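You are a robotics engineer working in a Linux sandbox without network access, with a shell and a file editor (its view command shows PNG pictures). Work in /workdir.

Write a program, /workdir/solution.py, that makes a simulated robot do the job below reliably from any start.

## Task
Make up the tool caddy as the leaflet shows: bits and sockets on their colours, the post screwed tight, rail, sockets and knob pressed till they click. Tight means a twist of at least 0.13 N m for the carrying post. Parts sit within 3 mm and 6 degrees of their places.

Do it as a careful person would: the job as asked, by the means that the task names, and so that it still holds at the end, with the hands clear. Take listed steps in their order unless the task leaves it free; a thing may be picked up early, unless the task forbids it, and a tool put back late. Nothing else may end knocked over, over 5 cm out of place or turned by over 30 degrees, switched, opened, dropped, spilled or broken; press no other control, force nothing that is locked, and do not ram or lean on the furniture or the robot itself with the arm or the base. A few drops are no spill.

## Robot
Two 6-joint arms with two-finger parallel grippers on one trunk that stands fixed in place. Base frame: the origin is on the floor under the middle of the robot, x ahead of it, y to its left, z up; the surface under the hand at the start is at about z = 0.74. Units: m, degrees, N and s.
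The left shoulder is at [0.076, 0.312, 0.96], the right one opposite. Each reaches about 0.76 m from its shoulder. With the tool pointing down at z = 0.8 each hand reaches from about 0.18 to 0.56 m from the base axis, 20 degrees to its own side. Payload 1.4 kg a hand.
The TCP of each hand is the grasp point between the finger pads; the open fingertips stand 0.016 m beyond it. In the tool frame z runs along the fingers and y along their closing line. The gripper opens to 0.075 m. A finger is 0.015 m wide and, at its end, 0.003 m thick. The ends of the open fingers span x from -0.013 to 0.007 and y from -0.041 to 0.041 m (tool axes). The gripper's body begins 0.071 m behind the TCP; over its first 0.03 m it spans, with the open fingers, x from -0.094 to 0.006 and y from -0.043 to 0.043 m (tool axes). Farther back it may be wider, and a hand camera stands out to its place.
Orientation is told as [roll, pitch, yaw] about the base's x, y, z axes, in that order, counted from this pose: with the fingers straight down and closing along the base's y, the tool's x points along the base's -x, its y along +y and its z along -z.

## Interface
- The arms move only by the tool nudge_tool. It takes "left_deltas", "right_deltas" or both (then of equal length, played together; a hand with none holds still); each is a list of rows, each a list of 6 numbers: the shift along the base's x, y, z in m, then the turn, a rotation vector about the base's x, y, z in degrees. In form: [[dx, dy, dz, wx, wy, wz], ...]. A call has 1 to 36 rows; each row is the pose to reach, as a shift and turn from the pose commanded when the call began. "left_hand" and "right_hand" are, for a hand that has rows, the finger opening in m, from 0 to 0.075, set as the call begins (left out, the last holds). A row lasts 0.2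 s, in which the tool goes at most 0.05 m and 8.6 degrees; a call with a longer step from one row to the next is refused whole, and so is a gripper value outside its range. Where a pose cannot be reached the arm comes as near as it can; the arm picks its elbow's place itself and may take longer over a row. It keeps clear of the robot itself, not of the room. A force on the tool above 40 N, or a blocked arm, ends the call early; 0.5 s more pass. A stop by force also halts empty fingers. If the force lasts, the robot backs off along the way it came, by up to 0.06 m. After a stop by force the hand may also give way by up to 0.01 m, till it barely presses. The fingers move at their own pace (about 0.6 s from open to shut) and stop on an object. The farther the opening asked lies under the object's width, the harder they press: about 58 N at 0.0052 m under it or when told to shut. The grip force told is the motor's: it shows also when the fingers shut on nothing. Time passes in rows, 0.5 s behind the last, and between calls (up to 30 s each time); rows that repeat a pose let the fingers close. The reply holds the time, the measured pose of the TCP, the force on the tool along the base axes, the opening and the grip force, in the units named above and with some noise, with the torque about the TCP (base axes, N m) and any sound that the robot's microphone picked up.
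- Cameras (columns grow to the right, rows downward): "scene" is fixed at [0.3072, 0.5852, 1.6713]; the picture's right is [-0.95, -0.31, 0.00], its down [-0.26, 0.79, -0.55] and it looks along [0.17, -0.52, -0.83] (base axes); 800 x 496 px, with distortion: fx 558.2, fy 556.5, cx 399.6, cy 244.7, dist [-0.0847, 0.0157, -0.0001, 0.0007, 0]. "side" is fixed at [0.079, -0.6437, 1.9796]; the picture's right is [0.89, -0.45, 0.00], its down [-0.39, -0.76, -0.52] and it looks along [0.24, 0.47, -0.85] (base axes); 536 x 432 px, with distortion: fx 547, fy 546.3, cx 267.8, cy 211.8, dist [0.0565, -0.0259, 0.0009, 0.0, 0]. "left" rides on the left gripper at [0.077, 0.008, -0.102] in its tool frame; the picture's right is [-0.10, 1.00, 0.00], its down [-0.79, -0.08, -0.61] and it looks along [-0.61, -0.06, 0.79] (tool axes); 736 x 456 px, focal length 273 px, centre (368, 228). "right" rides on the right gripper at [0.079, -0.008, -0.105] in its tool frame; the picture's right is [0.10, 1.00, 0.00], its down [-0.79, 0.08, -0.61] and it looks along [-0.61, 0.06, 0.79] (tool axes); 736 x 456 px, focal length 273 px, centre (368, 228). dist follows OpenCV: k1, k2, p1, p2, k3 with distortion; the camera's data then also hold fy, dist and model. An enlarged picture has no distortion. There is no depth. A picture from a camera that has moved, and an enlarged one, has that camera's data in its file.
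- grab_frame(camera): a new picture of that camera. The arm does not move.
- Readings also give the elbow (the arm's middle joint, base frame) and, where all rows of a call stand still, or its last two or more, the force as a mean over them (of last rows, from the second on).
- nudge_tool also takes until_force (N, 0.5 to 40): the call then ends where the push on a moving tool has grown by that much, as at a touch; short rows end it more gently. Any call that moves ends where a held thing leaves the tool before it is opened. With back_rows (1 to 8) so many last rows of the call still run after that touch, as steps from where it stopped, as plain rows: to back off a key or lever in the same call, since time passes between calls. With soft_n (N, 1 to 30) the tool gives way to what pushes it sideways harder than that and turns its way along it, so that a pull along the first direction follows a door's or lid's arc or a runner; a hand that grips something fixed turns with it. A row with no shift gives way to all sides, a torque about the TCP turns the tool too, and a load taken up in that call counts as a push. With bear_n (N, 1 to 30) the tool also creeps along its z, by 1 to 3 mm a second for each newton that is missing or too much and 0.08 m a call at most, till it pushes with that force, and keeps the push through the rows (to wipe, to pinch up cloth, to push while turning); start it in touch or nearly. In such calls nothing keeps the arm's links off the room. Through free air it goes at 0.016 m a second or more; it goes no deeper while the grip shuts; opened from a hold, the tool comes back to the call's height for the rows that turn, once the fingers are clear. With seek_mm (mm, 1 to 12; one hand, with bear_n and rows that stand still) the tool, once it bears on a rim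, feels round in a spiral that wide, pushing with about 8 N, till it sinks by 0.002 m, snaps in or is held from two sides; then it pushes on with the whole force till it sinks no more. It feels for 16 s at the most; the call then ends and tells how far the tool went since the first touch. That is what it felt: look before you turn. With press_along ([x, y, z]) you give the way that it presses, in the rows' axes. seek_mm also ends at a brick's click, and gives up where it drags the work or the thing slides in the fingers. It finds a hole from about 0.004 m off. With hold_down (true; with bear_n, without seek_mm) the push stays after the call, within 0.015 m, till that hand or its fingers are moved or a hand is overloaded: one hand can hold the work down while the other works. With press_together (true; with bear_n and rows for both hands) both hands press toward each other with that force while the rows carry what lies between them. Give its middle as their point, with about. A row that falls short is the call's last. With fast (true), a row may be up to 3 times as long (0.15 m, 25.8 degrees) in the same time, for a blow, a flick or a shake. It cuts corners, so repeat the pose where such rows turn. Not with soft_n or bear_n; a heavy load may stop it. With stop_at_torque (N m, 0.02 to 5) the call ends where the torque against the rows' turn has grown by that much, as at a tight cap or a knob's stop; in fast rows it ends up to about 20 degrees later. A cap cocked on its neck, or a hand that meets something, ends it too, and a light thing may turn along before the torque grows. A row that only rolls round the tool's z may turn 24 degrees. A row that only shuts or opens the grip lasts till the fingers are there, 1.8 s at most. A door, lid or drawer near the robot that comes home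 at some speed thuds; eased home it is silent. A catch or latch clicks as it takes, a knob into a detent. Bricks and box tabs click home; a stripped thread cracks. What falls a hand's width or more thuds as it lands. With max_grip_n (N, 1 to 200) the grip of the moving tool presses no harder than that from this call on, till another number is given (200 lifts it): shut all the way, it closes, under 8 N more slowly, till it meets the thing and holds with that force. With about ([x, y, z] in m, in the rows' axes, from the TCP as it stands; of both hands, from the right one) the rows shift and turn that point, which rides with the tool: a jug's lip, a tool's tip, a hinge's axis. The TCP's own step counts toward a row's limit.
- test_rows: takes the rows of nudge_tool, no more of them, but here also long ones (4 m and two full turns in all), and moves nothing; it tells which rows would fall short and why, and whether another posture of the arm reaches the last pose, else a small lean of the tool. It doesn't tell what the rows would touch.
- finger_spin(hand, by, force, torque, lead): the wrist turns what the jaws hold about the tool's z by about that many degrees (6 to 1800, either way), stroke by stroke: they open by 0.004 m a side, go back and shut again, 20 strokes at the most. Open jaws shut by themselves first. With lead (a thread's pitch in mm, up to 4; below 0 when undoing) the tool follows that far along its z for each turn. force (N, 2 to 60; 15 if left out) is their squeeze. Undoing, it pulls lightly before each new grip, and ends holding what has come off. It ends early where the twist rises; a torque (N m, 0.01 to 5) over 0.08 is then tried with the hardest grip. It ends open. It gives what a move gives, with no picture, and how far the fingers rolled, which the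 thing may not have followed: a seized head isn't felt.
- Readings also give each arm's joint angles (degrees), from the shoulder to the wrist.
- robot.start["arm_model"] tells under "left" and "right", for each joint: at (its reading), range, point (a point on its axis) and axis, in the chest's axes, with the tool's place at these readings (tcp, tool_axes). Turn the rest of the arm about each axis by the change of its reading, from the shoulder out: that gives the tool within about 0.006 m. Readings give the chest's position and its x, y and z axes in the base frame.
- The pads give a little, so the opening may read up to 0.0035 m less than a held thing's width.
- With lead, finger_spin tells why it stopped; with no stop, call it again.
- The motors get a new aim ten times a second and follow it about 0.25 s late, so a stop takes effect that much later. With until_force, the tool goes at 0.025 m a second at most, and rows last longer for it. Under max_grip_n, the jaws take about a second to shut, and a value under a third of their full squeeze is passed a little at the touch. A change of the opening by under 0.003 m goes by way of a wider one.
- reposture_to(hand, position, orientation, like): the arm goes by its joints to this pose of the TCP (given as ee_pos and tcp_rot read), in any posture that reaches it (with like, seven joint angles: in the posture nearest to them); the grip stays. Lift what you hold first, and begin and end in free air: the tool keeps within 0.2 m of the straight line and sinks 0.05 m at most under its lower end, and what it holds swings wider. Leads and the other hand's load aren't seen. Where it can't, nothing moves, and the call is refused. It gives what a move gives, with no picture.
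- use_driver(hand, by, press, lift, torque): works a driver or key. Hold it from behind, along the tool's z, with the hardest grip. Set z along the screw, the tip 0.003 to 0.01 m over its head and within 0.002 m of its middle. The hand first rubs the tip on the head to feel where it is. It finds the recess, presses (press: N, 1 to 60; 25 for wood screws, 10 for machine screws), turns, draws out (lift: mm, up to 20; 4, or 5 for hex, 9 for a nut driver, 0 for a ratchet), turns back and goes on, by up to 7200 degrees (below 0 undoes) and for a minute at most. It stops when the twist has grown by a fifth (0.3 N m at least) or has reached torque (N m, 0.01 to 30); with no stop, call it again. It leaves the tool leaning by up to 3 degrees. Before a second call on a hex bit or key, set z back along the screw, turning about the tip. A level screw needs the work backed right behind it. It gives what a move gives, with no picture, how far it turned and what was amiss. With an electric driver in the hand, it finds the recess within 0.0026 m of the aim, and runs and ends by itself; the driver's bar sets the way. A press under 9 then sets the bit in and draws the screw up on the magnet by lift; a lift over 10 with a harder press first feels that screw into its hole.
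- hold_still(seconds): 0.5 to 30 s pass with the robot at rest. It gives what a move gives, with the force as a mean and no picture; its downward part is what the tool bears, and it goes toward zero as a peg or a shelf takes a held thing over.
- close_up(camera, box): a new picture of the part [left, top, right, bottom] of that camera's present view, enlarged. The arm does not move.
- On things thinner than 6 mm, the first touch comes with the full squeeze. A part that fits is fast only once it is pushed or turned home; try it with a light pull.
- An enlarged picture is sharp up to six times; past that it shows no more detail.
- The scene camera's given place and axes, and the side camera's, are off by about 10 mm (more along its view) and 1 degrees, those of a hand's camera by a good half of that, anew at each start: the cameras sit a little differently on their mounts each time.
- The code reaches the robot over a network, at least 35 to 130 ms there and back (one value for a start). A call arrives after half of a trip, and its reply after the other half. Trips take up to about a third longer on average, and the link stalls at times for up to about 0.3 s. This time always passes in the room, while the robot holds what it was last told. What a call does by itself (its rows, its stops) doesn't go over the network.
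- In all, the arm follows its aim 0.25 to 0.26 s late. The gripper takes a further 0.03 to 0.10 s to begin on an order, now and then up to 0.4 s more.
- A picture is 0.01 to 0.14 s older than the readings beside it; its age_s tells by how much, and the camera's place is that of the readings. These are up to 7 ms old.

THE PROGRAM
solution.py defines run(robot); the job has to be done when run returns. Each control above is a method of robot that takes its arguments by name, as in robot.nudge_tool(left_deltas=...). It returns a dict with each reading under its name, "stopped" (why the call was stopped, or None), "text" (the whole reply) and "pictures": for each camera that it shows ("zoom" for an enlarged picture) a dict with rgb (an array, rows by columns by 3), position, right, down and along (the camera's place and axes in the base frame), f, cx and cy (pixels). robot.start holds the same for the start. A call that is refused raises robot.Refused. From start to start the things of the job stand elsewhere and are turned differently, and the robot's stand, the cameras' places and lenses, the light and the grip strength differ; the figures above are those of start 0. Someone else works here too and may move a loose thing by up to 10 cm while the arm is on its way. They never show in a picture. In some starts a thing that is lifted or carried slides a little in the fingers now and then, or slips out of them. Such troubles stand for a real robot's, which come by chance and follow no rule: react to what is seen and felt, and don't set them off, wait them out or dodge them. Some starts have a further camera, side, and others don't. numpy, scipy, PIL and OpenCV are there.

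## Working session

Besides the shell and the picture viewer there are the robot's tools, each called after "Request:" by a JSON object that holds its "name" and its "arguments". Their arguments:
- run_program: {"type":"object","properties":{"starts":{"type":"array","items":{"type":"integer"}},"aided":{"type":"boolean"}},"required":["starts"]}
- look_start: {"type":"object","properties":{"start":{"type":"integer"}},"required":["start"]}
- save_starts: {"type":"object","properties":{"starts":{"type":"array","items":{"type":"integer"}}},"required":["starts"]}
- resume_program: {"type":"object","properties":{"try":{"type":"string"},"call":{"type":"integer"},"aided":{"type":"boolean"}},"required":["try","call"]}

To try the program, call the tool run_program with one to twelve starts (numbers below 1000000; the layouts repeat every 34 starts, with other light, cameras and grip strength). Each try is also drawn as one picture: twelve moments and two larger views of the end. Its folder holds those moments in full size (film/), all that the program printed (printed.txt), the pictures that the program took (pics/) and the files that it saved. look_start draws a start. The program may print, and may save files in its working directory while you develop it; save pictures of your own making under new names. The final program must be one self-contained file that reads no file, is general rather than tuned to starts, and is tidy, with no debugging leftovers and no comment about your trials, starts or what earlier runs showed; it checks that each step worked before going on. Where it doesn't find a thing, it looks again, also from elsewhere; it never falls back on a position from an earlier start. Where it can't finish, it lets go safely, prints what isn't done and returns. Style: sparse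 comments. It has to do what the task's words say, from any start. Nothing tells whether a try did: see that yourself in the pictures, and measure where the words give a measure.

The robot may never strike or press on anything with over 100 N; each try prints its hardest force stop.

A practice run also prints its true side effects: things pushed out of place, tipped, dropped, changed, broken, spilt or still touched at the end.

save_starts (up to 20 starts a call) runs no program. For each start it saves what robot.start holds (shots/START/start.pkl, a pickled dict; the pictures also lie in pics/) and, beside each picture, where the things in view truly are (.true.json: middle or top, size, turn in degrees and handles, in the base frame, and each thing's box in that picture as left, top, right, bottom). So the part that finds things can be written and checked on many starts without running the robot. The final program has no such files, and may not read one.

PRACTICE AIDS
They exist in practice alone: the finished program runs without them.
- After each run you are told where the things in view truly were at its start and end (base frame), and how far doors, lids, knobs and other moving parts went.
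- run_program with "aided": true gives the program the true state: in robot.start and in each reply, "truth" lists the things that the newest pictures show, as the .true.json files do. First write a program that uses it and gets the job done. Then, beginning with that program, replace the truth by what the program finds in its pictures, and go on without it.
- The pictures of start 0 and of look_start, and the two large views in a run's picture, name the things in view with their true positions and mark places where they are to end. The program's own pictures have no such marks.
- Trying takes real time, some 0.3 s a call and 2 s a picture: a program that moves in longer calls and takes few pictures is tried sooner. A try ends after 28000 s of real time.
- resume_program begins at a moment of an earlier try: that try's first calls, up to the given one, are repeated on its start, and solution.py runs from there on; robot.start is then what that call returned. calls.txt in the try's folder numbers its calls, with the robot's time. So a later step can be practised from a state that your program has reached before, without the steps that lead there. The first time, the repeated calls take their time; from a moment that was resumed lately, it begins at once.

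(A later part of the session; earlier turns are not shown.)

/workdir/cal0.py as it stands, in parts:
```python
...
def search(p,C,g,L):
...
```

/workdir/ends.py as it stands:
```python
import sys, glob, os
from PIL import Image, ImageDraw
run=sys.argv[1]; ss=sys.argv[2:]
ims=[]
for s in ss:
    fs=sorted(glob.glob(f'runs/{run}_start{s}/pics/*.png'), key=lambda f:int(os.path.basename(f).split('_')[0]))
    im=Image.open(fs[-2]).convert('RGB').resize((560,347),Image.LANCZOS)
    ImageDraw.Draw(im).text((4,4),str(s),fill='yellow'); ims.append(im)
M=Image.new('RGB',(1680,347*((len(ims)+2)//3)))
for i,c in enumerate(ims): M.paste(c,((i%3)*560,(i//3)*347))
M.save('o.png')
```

Request:
{"name": "run_program", "arguments": {"starts": [205,206,207,208,209,210,211,212,213,214,215,216]}}

```text
start 205: the program ran to its end; ended at 1270 s after 856 calls; force stops 0; side effects: none; picture: runs/057_start205/film.png
truly, at the start (base frame, m): caddy base middle [0.474, -0.08, 0.757], turned 92.0 degrees; bit holder middle [0.706, 0.271, 0.75], turned -84.0 degrees; red ringed bit middle [0.433, 0.16, 0.769], turned -90.0 degrees; orange ringed bit middle [0.478, 0.196, 0.769], turned -90.0 degrees; yellow ringed bit middle [0.433, 0.268, 0.769], turned -90.0 degrees; green ringed bit middle [0.478, 0.232, 0.769], turned -90.0 degrees; blue ringed bit middle [0.478, 0.16, 0.769], turned -90.0 degrees; purple ringed bit middle [0.433, 0.232, 0.769], turned -90.0 degrees; white ringed bit middle [0.478, 0.268, 0.769], turned -90.0 degrees; black ringed bit middle [0.433, 0.196, 0.769], turned -90.0 degrees; pocket level middle [0.668, -0.013, 0.751], turned 162.0 degrees; bit driver middle [0.393, -0.396, 0.757], turned 85.0 degrees; socket rail middle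 [0.518, -0.269, 0.753], turned 0.0 degrees; red ringed socket middle [0.613, -0.114, 0.754], turned -127.0 degrees; orange ringed socket middle [0.603, -0.076, 0.754], turned 82.0 degrees; yellow ringed socket middle [0.672, -0.18, 0.754], turned -86.0 degrees
truly, at the end (base frame, m): caddy base middle [0.373, -0.048, 0.757], turned 93.0 degrees; bit holder middle [0.434, -0.044, 0.766], turned 93.0 degrees; red ringed bit middle [0.438, -0.121, 0.785], turned -107.0 degrees; orange ringed bit middle [0.437, -0.099, 0.785], turned -166.0 degrees; yellow ringed bit middle [0.436, -0.077, 0.785], turned -16.0 degrees; green ringed bit middle [0.435, -0.055, 0.785], turned -16.0 degrees; blue ringed bit middle [0.434, -0.033, 0.785], turned -26.0 degrees; purple ringed bit middle [0.433, -0.011, 0.785], turned -17.0 degrees; white ringed bit middle [0.432, 0.011, 0.785], turned -27.0 degrees; black ringed bit middle [0.431, 0.033, 0.785], turned -26.0 degrees; pocket level middle [0.349, -0.121, 0.767], turned 93.0 degrees; bit driver middle [0.303, -0.052, 0.769], turned 3.0 degrees; socket rail middle [0.387, -0.047, 0.766], turned 93.0 degrees; red ringed socket middle [0.392, -0.137, 0.781], turned -113.0 degrees; orange ringed socket middle [0.39, -0.101, 0.78], turned 105.0 degrees; yellow ringed socket middle [0.388, -0.065, 0.78], turned -62.0 degrees
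rail: the fingers did not get round it
The caddy is made up.

start 206: the program ran to its end; ended at 1172 s after 765 calls; force stops 0; side effects: none; picture: runs/057_start206/film.png
truly, at the start (base frame, m): caddy base middle [0.515, -0.115, 0.757], turned -91.0 degrees; bit holder middle [0.526, 0.169, 0.754], turned -100.0 degrees; red ringed bit middle [0.433, 0.11, 0.769], turned -90.0 degrees; orange ringed bit middle [0.478, 0.146, 0.769], turned -90.0 degrees; yellow ringed bit middle [0.433, 0.218, 0.769], turned -90.0 degrees; green ringed bit middle [0.478, 0.182, 0.769], turned -90.0 degrees; blue ringed bit middle [0.478, 0.11, 0.769], turned -90.0 degrees; purple ringed bit middle [0.433, 0.182, 0.769], turned -90.0 degrees; white ringed bit middle [0.478, 0.218, 0.769], turned -90.0 degrees; black ringed bit middle [0.433, 0.146, 0.769], turned -90.0 degrees; pocket level middle [0.682, 0.077, 0.751], turned 112.0 degrees; bit driver middle [0.399, -0.478, 0.757], turned 104.0 degrees; socket rail middle [0.335, -0.281, 0.749], turned 69.0 degrees; red ringed socket middle [0.685, -0.087, 0.754], turned -127.0 degrees; orange ringed socket middle [0.367, -0.087, 0.754], turned 79.0 degrees; yellow ringed socket middle [0.73, -0.363, 0.754], turned 114.0 degrees
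truly, at the end (base frame, m): caddy base middle [0.427, -0.1, 0.757], turned -90.0 degrees; bit holder middle [0.364, -0.101, 0.766], turned -90.0 degrees; red ringed bit middle [0.364, -0.024, 0.785], turned -170.0 degrees; orange ringed bit middle [0.364, -0.046, 0.785], turned -140.0 degrees; yellow ringed bit middle [0.364, -0.068, 0.785], turned -140.0 degrees; green ringed bit middle [0.364, -0.09, 0.785], turned -159.0 degrees; blue ringed bit middle [0.364, -0.112, 0.785], turned -140.0 degrees; purple ringed bit middle [0.365, -0.134, 0.785], turned -180.0 degrees; white ringed bit middle [0.365, -0.156, 0.785], turned -180.0 degrees; black ringed bit middle [0.365, -0.178, 0.785], turned -61.0 degrees; pocket level middle [0.454, -0.027, 0.767], turned 90.0 degrees; bit driver middle [0.496, -0.099, 0.769], turned -180.0 degrees; socket rail middle [0.413, -0.1, 0.766], turned -90.0 degrees; red ringed socket middle [0.413, -0.01, 0.78], turned -107.0 degrees; orange ringed socket middle [0.413, -0.046, 0.78], turned 119.0 degrees; yellow ringed socket middle [0.413, -0.082, 0.78], turned -176.0 degrees
The caddy is made up.

start 207: the program ran to its end; ended at 1162 s after 756 calls; force stops 0; side effects: none; picture: runs/057_start207/film.png
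truly, at the start (base frame, m): caddy base middle [0.505, -0.041, 0.757], turned 176.0 degrees; bit holder middle [0.62, 0.201, 0.754], turned -90.0 degrees; red ringed bit middle [0.505, 0.158, 0.769], turned -90.0 degrees; orange ringed bit middle [0.55, 0.194, 0.769], turned -90.0 degrees; yellow ringed bit middle [0.505, 0.266, 0.769], turned -90.0 degrees; green ringed bit middle [0.55, 0.23, 0.769], turned -90.0 degrees; blue ringed bit middle [0.55, 0.158, 0.769], turned -90.0 degrees; purple ringed bit middle [0.505, 0.23, 0.769], turned -90.0 degrees; white ringed bit middle [0.55, 0.266, 0.769], turned -90.0 degrees; black ringed bit middle [0.505, 0.194, 0.769], turned -90.0 degrees; pocket level middle [0.538, 0.379, 0.751], turned -40.0 degrees; bit driver middle [0.395, -0.482, 0.753], turned 177.0 degrees; socket rail middle [0.705, -0.136, 0.749], turned 103.0 degrees; red ringed socket middle [0.573, -0.248, 0.758], turned 143.0 degrees; orange ringed socket middle [0.522, -0.518, 0.754], turned 90.0 degrees; yellow ringed socket middle [0.346, -0.217, 0.754], turned -45.0 degrees
truly, at the end (base frame, m): caddy base middle [0.462, -0.056, 0.757], turned 175.0 degrees; bit holder middle [0.466, 0.006, 0.766], turned 175.0 degrees; red ringed bit middle [0.543, 0.0, 0.785], turned -116.0 degrees; orange ringed bit middle [0.521, 0.002, 0.785], turned -95.0 degrees; yellow ringed bit middle [0.499, 0.003, 0.785], turned -95.0 degrees; green ringed bit middle [0.477, 0.006, 0.785], turned -95.0 degrees; blue ringed bit middle [0.455, 0.007, 0.785], turned -94.0 degrees; purple ringed bit middle [0.433, 0.009, 0.785], turned 95.0 degrees; white ringed bit middle [0.411, 0.011, 0.785], turned -95.0 degrees; black ringed bit middle [0.39, 0.012,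 0.785], turned 82.0 degrees; pocket level middle [0.53, -0.09, 0.767], turned -5.0 degrees; bit driver middle [0.454, -0.125, 0.769], turned 85.0 degrees; socket rail middle [0.463, -0.042, 0.766], turned 175.0 degrees; red ringed socket middle [0.552, -0.049, 0.78], turned -162.0 degrees; orange ringed socket middle [0.517, -0.047, 0.78], turned 115.0 degrees; yellow ringed socket middle [0.481, -0.044, 0.78], turned 0.0 degrees
purple socket: the purple socket slipped out of the fingers
The caddy is made up.

start 208: the program ran to its end; ended at 1568 s after 1047 calls; force stops 0; side effects: none; picture: runs/057_start208/film.png
truly, at the start (base frame, m): caddy base middle [0.55, -0.097, 0.757], turned 3.0 degrees; bit holder middle [0.557, 0.219, 0.754], turned -82.0 degrees; red ringed bit middle [0.449, 0.161, 0.769], turned -82.0 degrees; orange ringed bit middle [0.488, 0.203, 0.769], turned -82.0 degrees; yellow ringed bit middle [0.434, 0.268, 0.769], turned -82.0 degrees; green ringed bit middle [0.483, 0.238, 0.769], turned -82.0 degrees; blue ringed bit middle [0.493, 0.167, 0.769], turned -82.0 degrees; purple ringed bit middle [0.439, 0.232, 0.769], turned -82.0 degrees; white ringed bit middle [0.478, 0.274, 0.769], turned -82.0 degrees; black ringed bit middle [0.444, 0.197, 0.769], turned -82.0 degrees; pocket level middle [0.568, 0.043, 0.751], turned -12.0 degrees; bit driver middle [0.518, -0.421, 0.757], turned -90.0 degrees; socket rail middle [0.518, -0.269, 0.753], turned 0.0 degrees; red ringed socket middle [0.455, -0.478, 0.754], turned 71.0 degrees; orange ringed socket middle [0.387, -0.01, 0.754], turned 150.0 degrees; yellow ringed socket middle [0.71, -0.387, 0.754], turned 2.0 degrees
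truly, at the end (base frame, m): caddy base middle [0.418, -0.019, 0.757], turned 4.0 degrees; bit holder middle [0.421, -0.08, 0.766], turned 4.0 degrees; red ringed bit middle [0.344, -0.085, 0.785], turned -127.0 degrees; orange ringed bit middle [0.366, -0.084, 0.785], turned -98.0 degrees; yellow ringed bit middle [0.388, -0.082, 0.785], turned -95.0 degrees; green ringed bit middle [0.41, -0.081, 0.785], turned -95.0 degrees; blue ringed bit middle [0.432, -0.08, 0.785], turned -87.0 degrees; purple ringed bit middle [0.454, -0.078, 0.785], turned -86.0 degrees; white ringed bit middle [0.476, -0.077, 0.785], turned -74.0 degrees; black ringed bit middle [0.498, -0.076, 0.785], turned -165.0 degrees; pocket level middle [0.344, 0.005, 0.767], turned -176.0 degrees; bit driver middle [0.413, 0.049, 0.769], turned -86.0 degrees; socket rail middle [0.419, -0.033, 0.766], turned 3.0 degrees; red ringed socket middle [0.329, -0.038, 0.78], turned -112.0 degrees; orange ringed socket middle [0.365, -0.036, 0.78], turned 45.0 degrees; yellow ringed socket middle [0.401, -0.034, 0.78], turned -51.0 degrees
purple socket: it is not where it was
purple socket: stopped in row 9 (right hand): the arm was blocked (arm near the robot's body); the commanded pose is now the measured one
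purple socket: the fingers did not get round it
purple socket: it is not where it was
purple socket: it does not go in
The caddy is made up.

start 209: the program ran to its end; ended at 1552 s after 1034 calls; force stops 1, the hardest at 40 N; side effects: none; picture: runs/057_start209/film.png
truly, at the start (base frame, m): caddy base middle [0.568, -0.022, 0.757], turned -90.0 degrees; bit holder middle [0.635, 0.284, 0.754], turned -92.0 degrees; red ringed bit middle [0.519, 0.245, 0.769], turned -92.0 degrees; orange ringed bit middle [0.565, 0.28, 0.769], turned -92.0 degrees; yellow ringed bit middle [0.523, 0.353, 0.769], turned -92.0 degrees; green ringed bit middle [0.566, 0.316, 0.769], turned -92.0 degrees; blue ringed bit middle [0.564, 0.244, 0.769], turned -92.0 degrees; purple ringed bit middle [0.521, 0.317, 0.769], turned -92.0 degrees; white ringed bit middle [0.568, 0.352, 0.769], turned -92.0 degrees; black ringed bit middle [0.52, 0.281, 0.769], turned -92.0 degrees; pocket level middle [0.331, 0.257, 0.751], turned -92.0 degrees; bit driver middle [0.568, -0.371, 0.757], turned -90.0 degrees; socket rail middle [0.568, -0.219, 0.753], turned 0.0 degrees; red ringed socket middle [0.533, -0.283, 0.758], turned 176.0 degrees; orange ringed socket middle [0.762, -0.385, 0.754], turned 16.0 degrees; yellow ringed socket middle [0.417, 0.036, 0.754], turned -66.0 degrees
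truly, at the end (base frame, m): caddy base middle [0.42, -0.038, 0.757], turned -92.0 degrees; bit holder middle [0.358, -0.036, 0.766], turned -91.0 degrees; red ringed bit middle [0.36, 0.041, 0.785], turned -3.0 degrees; orange ringed bit middle [0.359, 0.019, 0.785], turned -163.0 degrees; yellow ringed bit middle [0.358, -0.003, 0.785], turned 108.0 degrees; green ringed bit middle [0.358, -0.025, 0.785], turned 160.0 degrees; blue ringed bit middle [0.358, -0.047, 0.785], turned 143.0 degrees; purple ringed bit middle [0.357, -0.069, 0.785], turned -161.0 degrees; white ringed bit middle [0.357, -0.091, 0.785], turned -120.0 degrees; black ringed bit middle [0.356, -0.113, 0.785], turned -139.0 degrees; pocket level middle [0.45, 0.034, 0.767], turned 88.0 degrees; bit driver middle [0.488, -0.04, 0.769], turned 179.0 degrees; socket rail middle [0.406, -0.038, 0.766], turned -92.0 degrees; red ringed socket middle [0.408, 0.052, 0.78], turned 3.0 degrees; orange ringed socket middle [0.407, 0.016, 0.78], turned 84.0 degrees; yellow ringed socket middle [0.406, -0.02, 0.78], turned -18.0 degrees
base: the green socket slipped out of the fingers
A view is left out: stopped in row 2 (right hand): the held thing left the tool; the commanded pose is now the measured one
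rail: the rail slipped out of the fingers
orange socket: it has shifted
blue socket: it has shifted
blue socket: it has shifted
blue socket: it has shifted
purple socket: stopped in row 3 (right hand): the force on the tool passed its limit at 40 N (the readings are from after the stop); the commanded pose is now the measured one
The caddy is made up.

start 210: the program ran to its end; ended at 1217 s after 815 calls; force stops 0; side effects: none; picture: runs/057_start210/film.png
truly, at the start (base frame, m): caddy base middle [0.339, -0.029, 0.757], turned -15.0 degrees; bit holder middle [0.569, 0.279, 0.754], turned -79.0 degrees; red ringed bit middle [0.461, 0.218, 0.769], turned -91.0 degrees; orange ringed bit middle [0.507, 0.253, 0.769], turned -91.0 degrees; yellow ringed bit middle [0.463, 0.326, 0.769], turned -91.0 degrees; green ringed bit middle [0.507, 0.289, 0.769], turned -91.0 degrees; blue ringed bit middle [0.506, 0.217, 0.769], turned -91.0 degrees; purple ringed bit middle [0.462, 0.29, 0.769], turned -91.0 degrees; white ringed bit middle [0.508, 0.325, 0.769], turned -91.0 degrees; black ringed bit middle [0.462, 0.254, 0.769], turned -91.0 degrees; pocket level middle [0.576, 0.039, 0.751], turned -93.0 degrees; bit driver middle [0.58, -0.434, 0.756], turned -78.0 degrees; socket rail middle [0.518, -0.219, 0.753], turned 0.0 degrees; red ringed socket middle [0.605, -0.072, 0.754], turned -163.0 degrees; orange ringed socket middle [0.542, -0.33, 0.758], turned -13.0 degrees; yellow ringed socket middle [0.555, -0.049, 0.754], turned -50.0 degrees
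truly, at the end (base frame, m): caddy base middle [0.382, -0.029, 0.757], turned -18.0 degrees; bit holder middle [0.362, -0.088, 0.766], turned -18.0 degrees; red ringed bit middle [0.289, -0.064, 0.785], turned -150.0 degrees; orange ringed bit middle [0.31, -0.071, 0.785], turned -138.0 degrees; yellow ringed bit middle [0.331, -0.077, 0.785], turned -138.0 degrees; green ringed bit middle [0.352, -0.084, 0.785], turned -137.0 degrees; blue ringed bit middle [0.373, -0.091, 0.785], turned -127.0 degrees; purple ringed bit middle [0.394, -0.098, 0.785], turned -157.0 degrees; white ringed bit middle [0.415, -0.105, 0.785], turned -118.0 degrees; black ringed bit middle [0.436, -0.111, 0.785], turned -108.0 degrees; pocket level middle [0.321, 0.02, 0.767], turned 162.0 degrees; bit driver middle [0.403, 0.037, 0.769], turned -108.0 degrees; socket rail middle [0.377, -0.043, 0.766], turned -17.0 degrees; red ringed socket middle [0.292, -0.016, 0.78], turned -121.0 degrees; orange ringed socket middle [0.326, -0.026, 0.78], turned -150.0 degrees; yellow ringed socket middle [0.36, -0.037, 0.78], turned -29.0 degrees
base: the base has shifted
The caddy is made up.

start 211: the program ran to its end; ended at 1139 s after 753 calls; force stops 0; side effects: none; picture: runs/057_start211/film.png
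truly, at the start (base frame, m): caddy base middle [0.518, -0.072, 0.757], turned -90.0 degrees; bit holder middle [0.317, 0.365, 0.75], turned -80.0 degrees; red ringed bit middle [0.454, 0.187, 0.769], turned -88.0 degrees; orange ringed bit middle [0.497, 0.225, 0.769], turned -88.0 degrees; yellow ringed bit middle [0.449, 0.295, 0.769], turned -88.0 degrees; green ringed bit middle [0.496, 0.261, 0.769], turned -88.0 degrees; blue ringed bit middle [0.499, 0.189, 0.769], turned -88.0 degrees; purple ringed bit middle [0.451, 0.259, 0.769], turned -88.0 degrees; white ringed bit middle [0.494, 0.297, 0.769], turned -88.0 degrees; black ringed bit middle [0.452, 0.223, 0.769], turned -88.0 degrees; pocket level middle [0.685, -0.016, 0.751], turned -88.0 degrees; bit driver middle [0.526, -0.414, 0.757], turned -88.0 degrees; socket rail middle [0.521, -0.262, 0.753], turned 2.0 degrees; red ringed socket middle [0.502, -0.469, 0.754], turned -72.0 degrees; orange ringed socket middle [0.379, -0.259, 0.754], turned -49.0 degrees; yellow ringed socket middle [0.333, -0.327, 0.754], turned 113.0 degrees
truly, at the end (base frame, m): caddy base middle [0.429, -0.081, 0.757], turned -91.0 degrees; bit holder middle [0.367, -0.08, 0.766], turned -90.0 degrees; red ringed bit middle [0.367, -0.003, 0.785], turned -131.0 degrees; orange ringed bit middle [0.367, -0.025, 0.785], turned 170.0 degrees; yellow ringed bit middle [0.367, -0.047, 0.785], turned 150.0 degrees; green ringed bit middle [0.367, -0.069, 0.785], turned -150.0 degrees; blue ringed bit middle [0.367, -0.091, 0.785], turned -130.0 degrees; purple ringed bit middle [0.367, -0.113, 0.785], turned -92.0 degrees; white ringed bit middle [0.367, -0.135, 0.785], turned 180.0 degrees; black ringed bit middle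 [0.366, -0.157, 0.785], turned -131.0 degrees; pocket level middle [0.458, -0.01, 0.767], turned -91.0 degrees; bit driver middle [0.499, -0.081, 0.769], turned 180.0 degrees; socket rail middle [0.415, -0.081, 0.766], turned -91.0 degrees; red ringed socket middle [0.416, 0.009, 0.78], turned 48.0 degrees; orange ringed socket middle [0.416, -0.027, 0.78], turned 31.0 degrees; yellow ringed socket middle [0.415, -0.063, 0.78], turned -127.0 degrees
The caddy is made up.

start 212: the program ran to its end; ended at 1155 s after 784 calls; force stops 0; side effects: none; picture: runs/057_start212/film.png
truly, at the start (base frame, m): caddy base middle [0.513, -0.176, 0.757], turned -91.0 degrees; bit holder middle [0.329, -0.022, 0.75], turned 98.0 degrees; red ringed bit middle [0.456, 0.094, 0.769], turned -90.0 degrees; orange ringed bit middle [0.501, 0.13, 0.769], turned -90.0 degrees; yellow ringed bit middle [0.456, 0.202, 0.769], turned -90.0 degrees; green ringed bit middle [0.501, 0.166, 0.769], turned -90.0 degrees; blue ringed bit middle [0.501, 0.094, 0.769], turned -90.0 degrees; purple ringed bit middle [0.456, 0.166, 0.769], turned -90.0 degrees; white ringed bit middle [0.501, 0.202, 0.769], turned -90.0 degrees; black ringed bit middle [0.456, 0.13, 0.769], turned -90.0 degrees; pocket level middle [0.657, 0.152, 0.755], turned 92.0 degrees; bit driver middle [0.518, -0.521, 0.757], turned -90.0 degrees; socket rail middle [0.518, -0.369, 0.753], turned 0.0 degrees; red ringed socket middle [0.672, -0.419, 0.754], turned 120.0 degrees; orange ringed socket middle [0.338, -0.216, 0.754], turned -48.0 degrees; yellow ringed socket middle [0.346, -0.347, 0.754], turned 60.0 degrees
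truly, at the end (base frame, m): caddy base middle [0.403, -0.117, 0.757], turned -90.0 degrees; bit holder middle [0.341, -0.116, 0.766], turned -90.0 degrees; red ringed bit middle [0.341, -0.04, 0.785], turned -133.0 degrees; orange ringed bit middle [0.341, -0.061, 0.785], turned -154.0 degrees; yellow ringed bit middle [0.341, -0.083, 0.785], turned -149.0 degrees; green ringed bit middle [0.34, -0.105, 0.785], turned -106.0 degrees; blue ringed bit middle [0.34, -0.127, 0.785], turned -174.0 degrees; purple ringed bit middle [0.34, -0.149, 0.785], turned -162.0 degrees; white ringed bit middle [0.34, -0.171, 0.785], turned 170.0 degrees; black ringed bit middle [0.34, -0.194, 0.785], turned 167.0 degrees; pocket level middle [0.431, -0.046, 0.767], turned 90.0 degrees; bit driver middle [0.472, -0.117, 0.769], turned 180.0 degrees; socket rail middle [0.389, -0.117, 0.766], turned -90.0 degrees; red ringed socket middle [0.39, -0.027, 0.78], turned 168.0 degrees; orange ringed socket middle [0.389, -0.063, 0.78], turned 62.0 degrees; yellow ringed socket middle [0.389, -0.099, 0.78], turned -150.0 degrees
red bit: it is not where it was
The caddy is made up.

start 213: the program ran to its end; ended at 1304 s after 865 calls; force stops 0; side effects: none; picture: runs/057_start213/film.png
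truly, at the start (base frame, m): caddy base middle [0.474, -0.173, 0.757], turned -14.0 degrees; bit holder middle [0.57, 0.119, 0.754], turned -87.0 degrees; red ringed bit middle [0.458, 0.069, 0.769], turned -87.0 degrees; orange ringed bit middle [0.501, 0.108, 0.769], turned -87.0 degrees; yellow ringed bit middle [0.452, 0.177, 0.769], turned -87.0 degrees; green ringed bit middle [0.499, 0.144, 0.769], turned -87.0 degrees; blue ringed bit middle [0.503, 0.072, 0.769], turned -87.0 degrees; purple ringed bit middle [0.454, 0.141, 0.769], turned -87.0 degrees; white ringed bit middle [0.496, 0.18, 0.769], turned -87.0 degrees; black ringed bit middle [0.456, 0.105, 0.769], turned -87.0 degrees; pocket level middle [0.531, 0.136, 0.755], turned 89.0 degrees; bit driver middle [0.518, -0.521, 0.757], turned -90.0 degrees; socket rail middle [0.518, -0.369, 0.753], turned 0.0 degrees; red ringed socket middle [0.669, -0.222, 0.754], turned -146.0 degrees; orange ringed socket middle [0.427, -0.47, 0.758], turned 99.0 degrees; yellow ringed socket middle [0.537, -0.638, 0.754], turned -57.0 degrees
truly, at the end (base frame, m): caddy base middle [0.384, -0.092, 0.757], turned -16.0 degrees; bit holder middle [0.366, -0.152, 0.766], turned -16.0 degrees; red ringed bit middle [0.292, -0.131, 0.785], turned -97.0 degrees; orange ringed bit middle [0.313, -0.137, 0.785], turned -48.0 degrees; yellow ringed bit middle [0.334, -0.143, 0.785], turned -67.0 degrees; green ringed bit middle [0.356, -0.149, 0.785], turned -48.0 degrees; blue ringed bit middle [0.377, -0.155, 0.785], turned -56.0 degrees; purple ringed bit middle [0.398, -0.161, 0.785], turned -86.0 degrees; white ringed bit middle [0.419, -0.167, 0.785], turned -50.0 degrees; black ringed bit middle [0.441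, -0.173, 0.785], turned -156.0 degrees; pocket level middle [0.322, -0.046, 0.767], turned -16.0 degrees; bit driver middle [0.401, -0.025, 0.769], turned -105.0 degrees; socket rail middle [0.38, -0.105, 0.766], turned -16.0 degrees; red ringed socket middle [0.294, -0.081, 0.78], turned -72.0 degrees; orange ringed socket middle [0.328, -0.091, 0.78], turned -107.0 degrees; yellow ringed socket middle [0.363, -0.1, 0.78], turned 136.0 degrees
post: it does not go in
red bit: it has shifted
orange bit: it has shifted
yellow bit: it has shifted
purple bit: it is not where it was
The caddy is made up.

start 214: the program ran to its end; ended at 1250 s after 829 calls; force stops 0; side effects: none; picture: runs/057_start214/film.png
truly, at the start (base frame, m): caddy base middle [0.519, 0.035, 0.757], turned -93.0 degrees; bit holder middle [0.546, 0.307, 0.754], turned -90.0 degrees; red ringed bit middle [0.431, 0.264, 0.769], turned -90.0 degrees; orange ringed bit middle [0.476, 0.3, 0.769], turned -90.0 degrees; yellow ringed bit middle [0.431, 0.372, 0.769], turned -90.0 degrees; green ringed bit middle [0.476, 0.336, 0.769], turned -90.0 degrees; blue ringed bit middle [0.476, 0.264, 0.769], turned -90.0 degrees; purple ringed bit middle [0.431, 0.336, 0.769], turned -90.0 degrees; white ringed bit middle [0.476, 0.372, 0.769], turned -90.0 degrees; black ringed bit middle [0.431, 0.3, 0.769], turned -90.0 degrees; pocket level middle [0.601, 0.298, 0.755], turned -86.0 degrees; bit driver middle [0.315, -0.234, 0.753], turned 160.0 degrees; socket rail middle [0.518, -0.169, 0.753], turned 0.0 degrees; red ringed socket middle [0.665, -0.085, 0.754], turned -151.0 degrees; orange ringed socket middle [0.355, 0.114, 0.754], turned -90.0 degrees;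 yellow ringed socket middle [0.527, -0.312, 0.758], turned 50.0 degrees
truly, at the end (base frame, m): caddy base middle [0.421, 0.055, 0.757], turned -92.0 degrees; bit holder middle [0.358, 0.058, 0.766], turned -92.0 degrees; red ringed bit middle [0.361, 0.135, 0.785], turned -83.0 degrees; orange ringed bit middle [0.361, 0.113, 0.785], turned -82.0 degrees; yellow ringed bit middle [0.359, 0.091, 0.785], turned -173.0 degrees; green ringed bit middle [0.358, 0.069, 0.785], turned -124.0 degrees; blue ringed bit middle [0.358, 0.047, 0.785], turned 128.0 degrees; purple ringed bit middle [0.357, 0.025, 0.785], turned 167.0 degrees; white ringed bit middle [0.356, 0.003, 0.785], turned 96.0 degrees; black ringed bit middle [0.355, -0.019, 0.785], turned 177.0 degrees; pocket level middle [0.452, 0.125, 0.767], turned 87.0 degrees; bit driver middle [0.489, 0.052, 0.769], turned 178.0 degrees; socket rail middle [0.407, 0.055, 0.766], turned -92.0 degrees; red ringed socket middle [0.41, 0.145, 0.78], turned -144.0 degrees; orange ringed socket middle [0.409, 0.109, 0.78], turned 44.0 degrees; yellow ringed socket middle [0.407, 0.073, 0.78], turned -51.0 degrees
rail: the rail slipped out of the fingers
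The caddy is made up.

start 215: the program ran to its end; ended at 1268 s after 860 calls; force stops 0; side effects: none; picture: runs/057_start215/film.png
truly, at the start (base frame, m): caddy base middle [0.513, -0.117, 0.757], turned -92.0 degrees; bit holder middle [0.579, 0.148, 0.754], turned 113.0 degrees; red ringed bit middle [0.433, 0.11, 0.769], turned -90.0 degrees; orange ringed bit middle [0.478, 0.146, 0.769], turned -90.0 degrees; yellow ringed bit middle [0.433, 0.218, 0.769], turned -90.0 degrees; green ringed bit middle [0.478, 0.182, 0.769], turned -90.0 degrees; blue ringed bit middle [0.478, 0.11, 0.769], turned -90.0 degrees; purple ringed bit middle [0.433, 0.182, 0.769], turned -90.0 degrees; white ringed bit middle [0.478, 0.218, 0.769], turned -90.0 degrees; black ringed bit middle [0.433, 0.146, 0.769], turned -90.0 degrees; pocket level middle [0.709, 0.102, 0.751], turned -35.0 degrees; bit driver middle [0.419, -0.592, 0.753], turned -99.0 degrees; socket rail middle [0.518, -0.319, 0.753], turned 0.0 degrees; red ringed socket middle [0.56, -0.412, 0.758], turned -165.0 degrees; orange ringed socket middle [0.289, -0.443, 0.754], turned -36.0 degrees; yellow ringed socket middle [0.724, -0.469, 0.754], turned 41.0 degrees
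truly, at the end (base frame, m): caddy base middle [0.431, -0.103, 0.757], turned -90.0 degrees; bit holder middle [0.369, -0.103, 0.766], turned -90.0 degrees; red ringed bit middle [0.369, -0.026, 0.785], turned -144.0 degrees; orange ringed bit middle [0.369, -0.048, 0.785], turned 149.0 degrees; yellow ringed bit middle [0.369, -0.07, 0.785], turned -148.0 degrees; green ringed bit middle [0.368, -0.092, 0.785], turned -170.0 degrees; blue ringed bit middle [0.369, -0.114, 0.785], turned -160.0 degrees; purple ringed bit middle [0.368, -0.136, 0.785], turned 179.0 degrees; white ringed bit middle [0.368, -0.158, 0.785], turned 179.0 degrees; black ringed bit middle [0.369, -0.18, 0.785], turned -60.0 degrees; pocket level middle [0.459, -0.031, 0.767], turned -90.0 degrees; bit driver middle [0.501, -0.104, 0.769], turned 180.0 degrees; socket rail middle [0.417, -0.103, 0.766], turned -90.0 degrees; red ringed socket middle [0.418, -0.013, 0.78], turned 87.0 degrees; orange ringed socket middle [0.417, -0.049, 0.78], turned 106.0 degrees; yellow ringed socket middle [0.417, -0.085, 0.78], turned 22.0 degrees
knob: it is not where it was
The caddy is made up.

start 216: the program ran to its end; ended at 1503 s after 901 calls; force stops 0; side effects: none; picture: runs/057_start216/film.png
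truly, at the start (base frame, m): caddy base middle [0.516, 0.027, 0.757], turned -91.0 degrees; bit holder middle [0.548, 0.303, 0.754], turned -90.0 degrees; red ringed bit middle [0.433, 0.26, 0.769], turned -90.0 degrees; orange ringed bit middle [0.478, 0.296, 0.769], turned -90.0 degrees; yellow ringed bit middle [0.433, 0.368, 0.769], turned -90.0 degrees; green ringed bit middle [0.478, 0.332, 0.769], turned -90.0 degrees; blue ringed bit middle [0.478, 0.26, 0.769], turned -90.0 degrees; purple ringed bit middle [0.433, 0.332, 0.769], turned -90.0 degrees; white ringed bit middle [0.478, 0.368, 0.769], turned -90.0 degrees; black ringed bit middle [0.433, 0.296, 0.769], turned -90.0 degrees; pocket level middle [0.68, 0.233, 0.751], turned -103.0 degrees; bit driver middle [0.26, -0.126, 0.753], turned 49.0 degrees; socket rail middle [0.518, -0.169, 0.753], turned 0.0 degrees; red ringed socket middle [0.687, -0.2, 0.754], turned 61.0 degrees; orange ringed socket middle [0.693, -0.304, 0.754], turned 62.0 degrees; yellow ringed socket middle [0.685, 0.069, 0.754], turned -131.0 degrees
truly, at the end (base frame, m): caddy base middle [0.412, 0.048, 0.757], turned -92.0 degrees; bit holder middle [0.35, 0.05, 0.766], turned -92.0 degrees; red ringed bit middle [0.352, 0.127, 0.785], turned -82.0 degrees; orange ringed bit middle [0.351, 0.105, 0.785], turned -171.0 degrees; yellow ringed bit middle [0.351, 0.083, 0.785], turned -171.0 degrees; green ringed bit middle [0.35, 0.061, 0.785], turned -132.0 degrees; blue ringed bit middle [0.35, 0.039, 0.785], turned -111.0 degrees; purple ringed bit middle [0.349, 0.017, 0.785], turned 169.0 degrees; white ringed bit middle [0.348, -0.005, 0.785], turned -142.0 degrees; black ringed bit middle [0.348, -0.027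, 0.785], turned 179.0 degrees; pocket level middle [0.443, 0.119, 0.767], turned 88.0 degrees; bit driver middle [0.483, 0.046, 0.774], turned 179.0 degrees; socket rail middle [0.398, 0.048, 0.766], turned -92.0 degrees; red ringed socket middle [0.401, 0.138, 0.78], turned 47.0 degrees; orange ringed socket middle [0.4, 0.102, 0.78], turned 78.0 degrees; yellow ringed socket middle [0.399, 0.066, 0.78], turned -131.0 degrees
red socket: it does not go in
red socket: it does not go in
red socket: it does not go in
orange socket: it does not go in
The caddy is made up.
```

```bash
cd /workdir; cp solution.py solution_057.py; rm -rf src_old12; cp -r src src_old12; python3 ends.py 057 205 206 207 208 209 210 211 212 213 214 215 216; python3 - <<'EOF'
import glob, os
from PIL import Image, ImageDraw
num=lambda f:int(os.path.basename(f).split('_')[0])
F=sorted(glob.glob(f'runs/057_start216/pics/*.png'), key=num)
L=[f for f in F if 110<num(f)<420][-20:]+F[-4:]
M=Image.new('RGB',(4*440,273*((len(L)+3)//4)))
for i,f in enumerate(L):
    im=Image.open(f).convert('RGB').resize((440,273),Image.LANCZOS)
    ImageDraw.Draw(im).text((4,4),str(num(f)),fill='yellow'); M.paste(im,((i%4)*440,(i//4)*273))
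M.save('o2.png'); print([num(f) for f in F if 60<num(f)<420])
EOF
```

```text
[63, 65, 68, 70, 72, 75, 79, 97, 101, 117, 128, 139, 148, 152, 163, 172, 184, 197, 202, 210, 219, 225, 322, 334, 343, 346, 355, 366, 376, 384, 389, 400]
```

View /workdir/o.png

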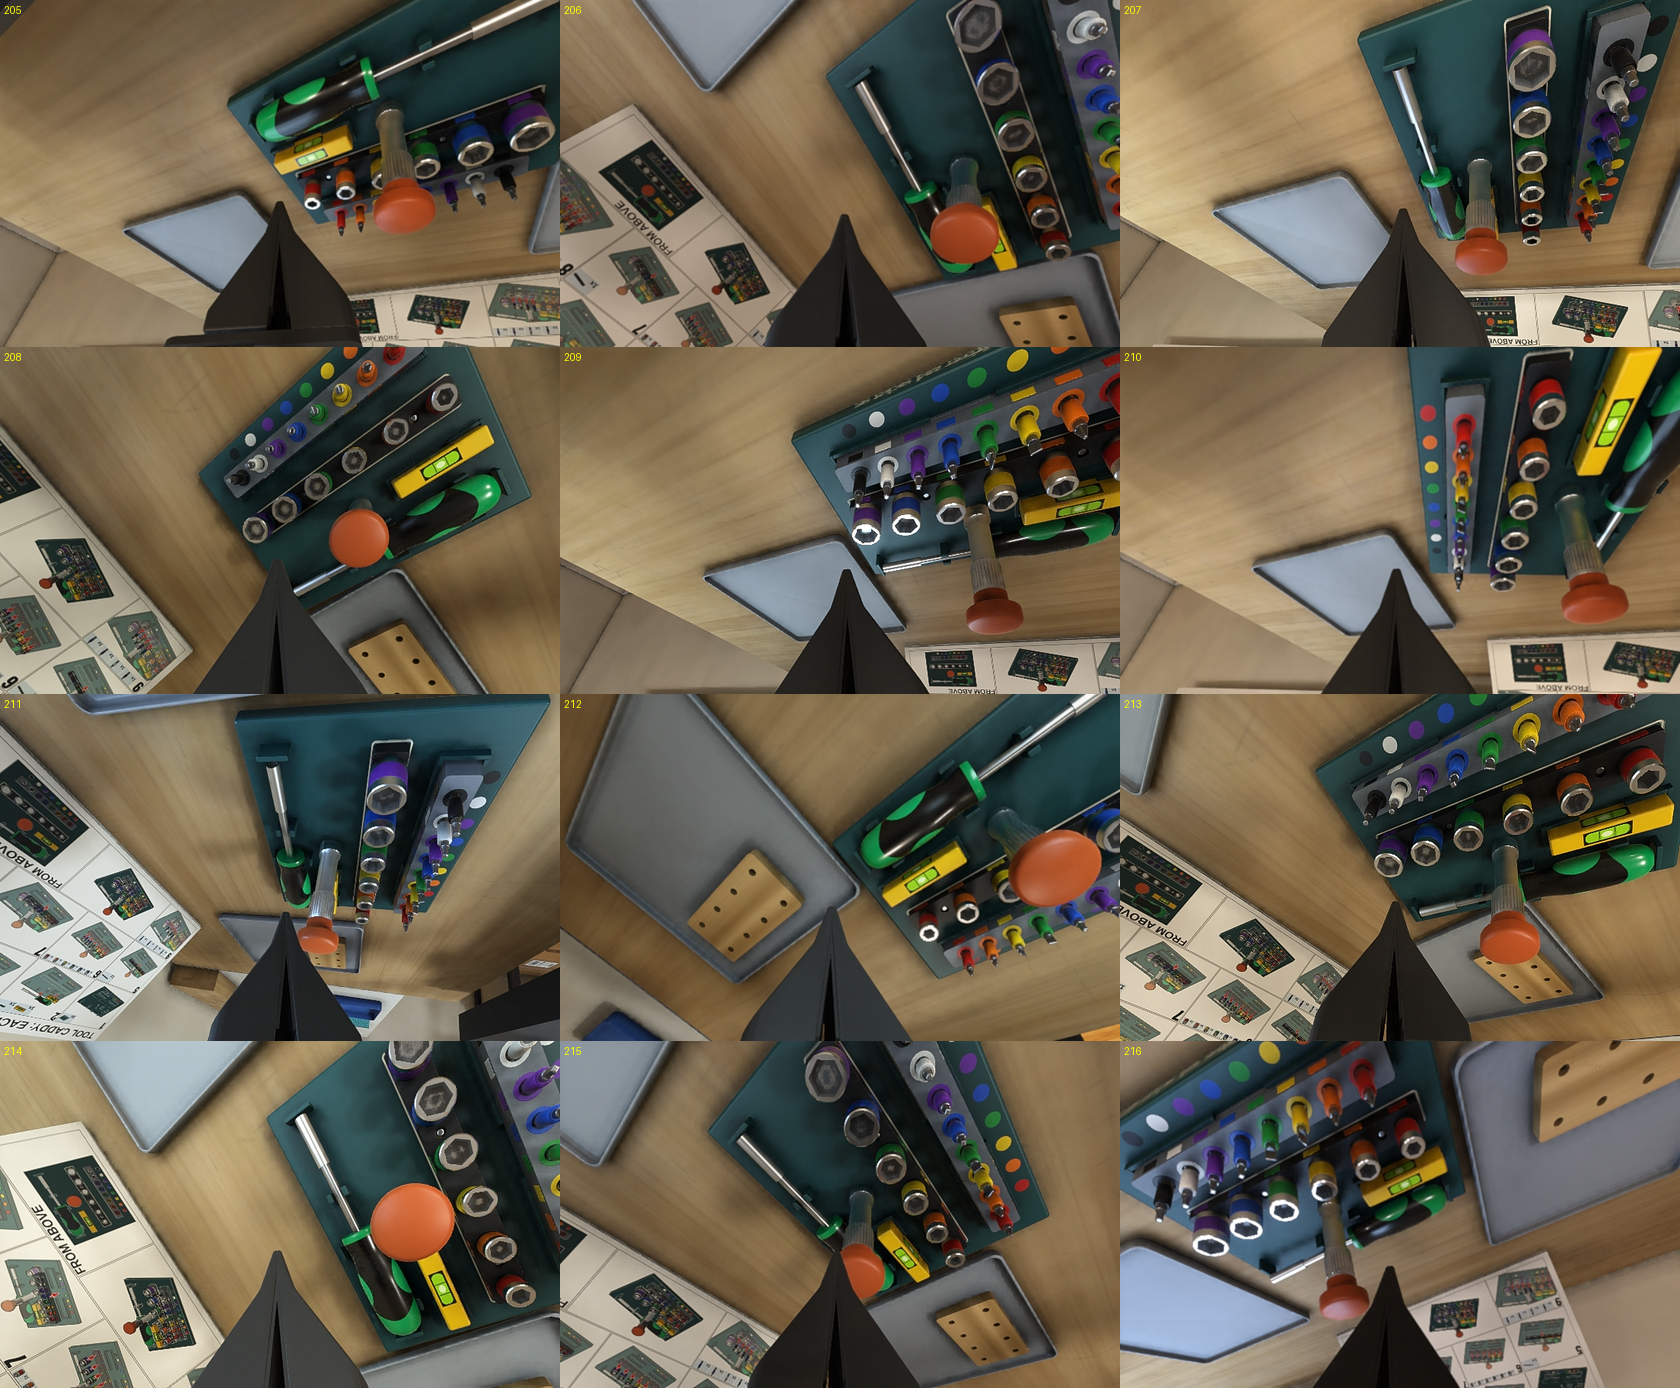

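View /workdir/o2.png

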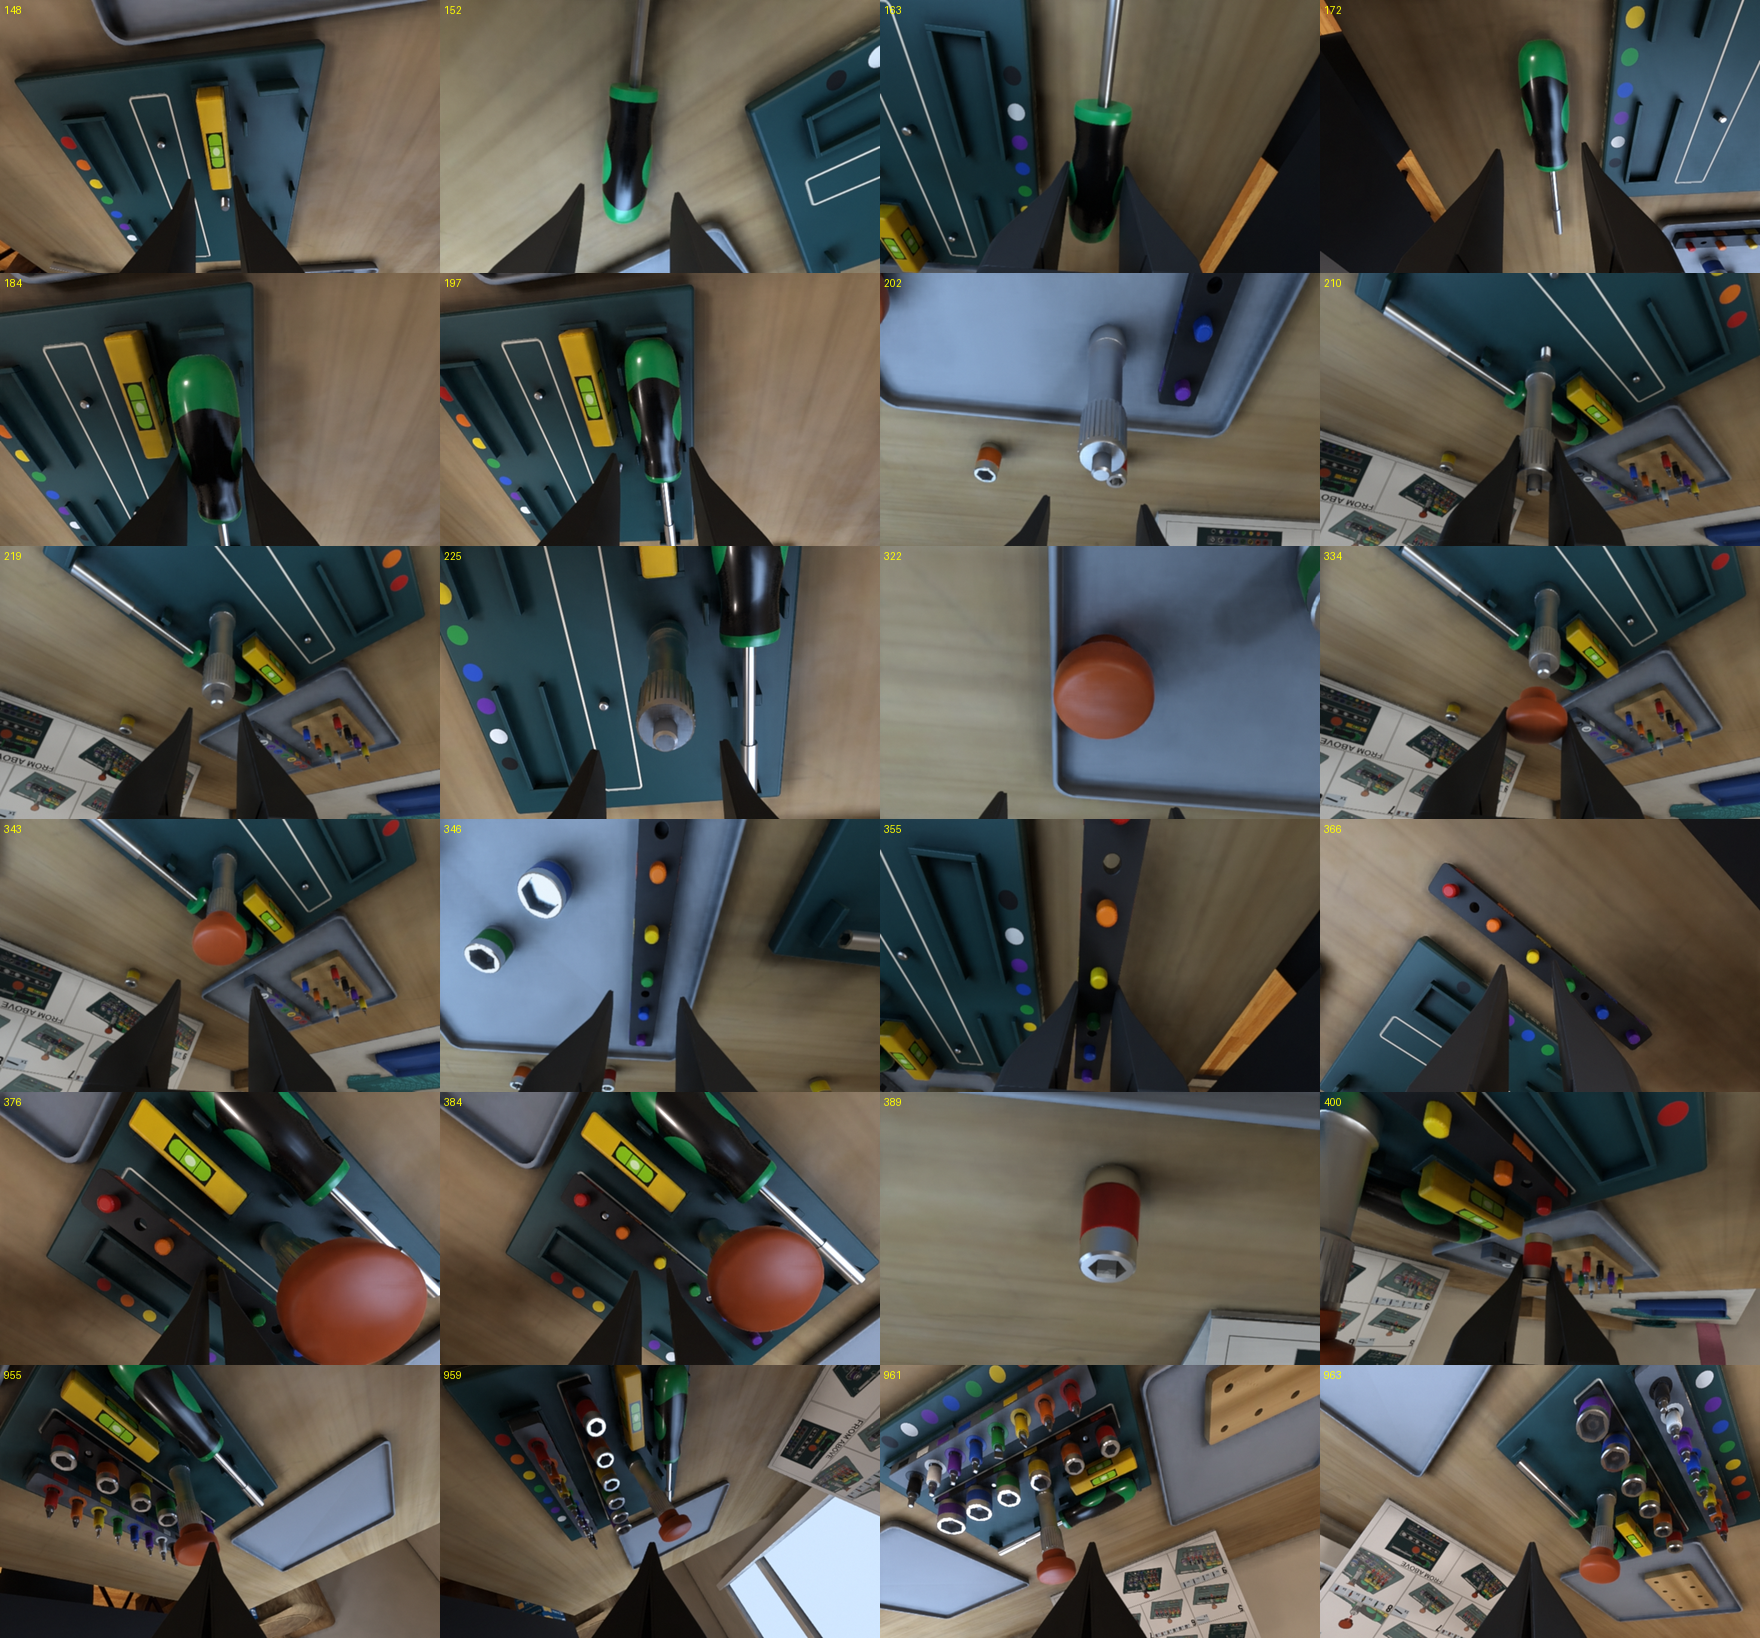

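```bash
cd /workdir; python3 - <<'EOF'
import glob,re,numpy as np
R=[]
for f in sorted(glob.glob('runs/04[3-9]*/dbg.txt')+glob.glob('runs/03[67]*/dbg.txt')):
    for l in open(f):
        m=re.search(r'seated driver ([\d.]+) \[(.*)\]',l)
        if m: R.append((f[5:17],[float(m[1])]+[float(v) for v in m[2].split()]))
A=np.array([r[1] for r in R]); np.set_printoptions(suppress=True,precision=2)
print(len(A)); print(np.percentile(A,[0,2,10,50,90,98,100],axis=0))
for n,r in sorted(R,key=lambda r:r[1][5])[:5]: print(n,r)
EOF
grep -n "class View" -A28 src/vision.py; cat runs/057_start216/pics/197_zoom.json | head -c 700; grep -n "def driver_solids" -A10 src/parts.py
```

```text
160
[[ 0.4  -4.1  -2.8  -3.3  -1.4  -2.2  -1.2 ]
 [ 0.45 -2.88 -1.95 -1.9  -1.18 -1.16 -0.38]
 [ 0.48 -2.21 -1.5  -1.01 -0.8  -0.6  -0.2 ]
 [ 0.62 -0.4  -0.45  0.2  -0.2   0.4   0.1 ]
 [ 0.7   1.1   0.2   2.51  0.3   1.1   0.5 ]
 [ 0.75  2.08  0.98  3.66  0.5   2.18  0.78]
 [ 0.78  2.7   1.8   5.5   0.9   2.5   1.5 ]]
043_start155 [0.77, 0.2, 0.6, 3.2, -0.7, -2.2, 0.5]
043_start177 [0.78, 0.1, 0.2, 3.5, -0.7, -2.2, 0.8]
036_start140 [0.56, 0.6, 0.2, 3.3, 0.1, -1.4, 0.1]
049_start183 [0.48, -0.7, 0.2, 5.5, -0.1, -1.2, 0.4]
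049_start182 [0.53, 0.5, -0.8, 0.2, 0.2, -1.0, 1.2]
50:class View:
51-    """A hand camera's picture with the posture it was taken in."""
52-
53-    def __init__(self, picture, arm):
54-        self.image = balanced(cv2.GaussianBlur(np.asarray(picture['rgb'], np.uint8), (0, 0), 0.7), arm.gains)
55-        self.f, self.centre = picture['f'], np.array([picture['cx'], picture['cy']])
56-        self.size = np.array(self.image.shape[1::-1])
57-        self.arm, self.opening = arm, arm.opening
58-        self.q = solve(arm.hand, camera_pose(picture) @ inv(arm.mount), 0)[0]
59-        self.place()
60-        self.clear = np.ones(self.image.shape[:2], np.uint8)
61-        for shape, pose in self.own:
62-            for points in shape.solids:
63-                points = put(inv(self.pose) @ pose, points)
64-                if points[:, 2].min() > 0.005:
65-                    cv2.fillConvexPoly(self.clear, cv2.convexHull(self.project(put(self.pose, points)).astype(np.int32)), 0)
66-        self.clear = cv2.erode(self.clear, np.ones((9, 9), np.uint8))
67-        self.blobs = {}
68-
69-    def place(self):
70-        self.pose, self.tool = self.arm.camera(self.q), self.arm.true(self.q)
71-        self.own = hand_bodies(self.tool, self.opening)
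72-
73-    @property
74-    def eye(self):
75-        return self.pose[:3, 3]
76-
77-    def project(self, points):
78-        p = put(inv(self.pose), points)
{"position": [0.4823, 0.1794, 0.9231], "right": [0.9991, -0.0258, -0.0324], "down": [0.0019, -0.7524, 0.6587], "along": [-0.0413, -0.6582, -0.7517], "f": 386.2, "cx": 368.0, "cy": 322.7, "age_s": 0.038}56:def driver_solids():
57-    squash = 27 / 35
58-    return [lying([(-102.5, 4), (-100, 10), (-95, 14), (-88, 16)], 'mint', 13.5, squash),
59-            lying([(-88, 16), (-78, 17.2), (-60, 17.5), (-45, 17), (-30, 14.5)], 'mixed', 13.5, squash),
60-            lying([(-30, 14.5), (-20, 13.8), (-6, 14.6)], 'black', 13.5, squash),
61-            lying([(-6, 15), (0, 15)], 'mint', 13.5, squash),
62-            lying([(0, 3.2), (62, 3.2)], 'steel', 13.5), lying([(62, 5), (102.5, 5)], 'steel', 13.5)]
63-
64-
65-def post_solids():
66-    return [lathe([(0, 11), (13, 11), (18, 9)], 'steel', trust=0.6), lathe([(18, 9), (60, 9)], 'steel'),
```

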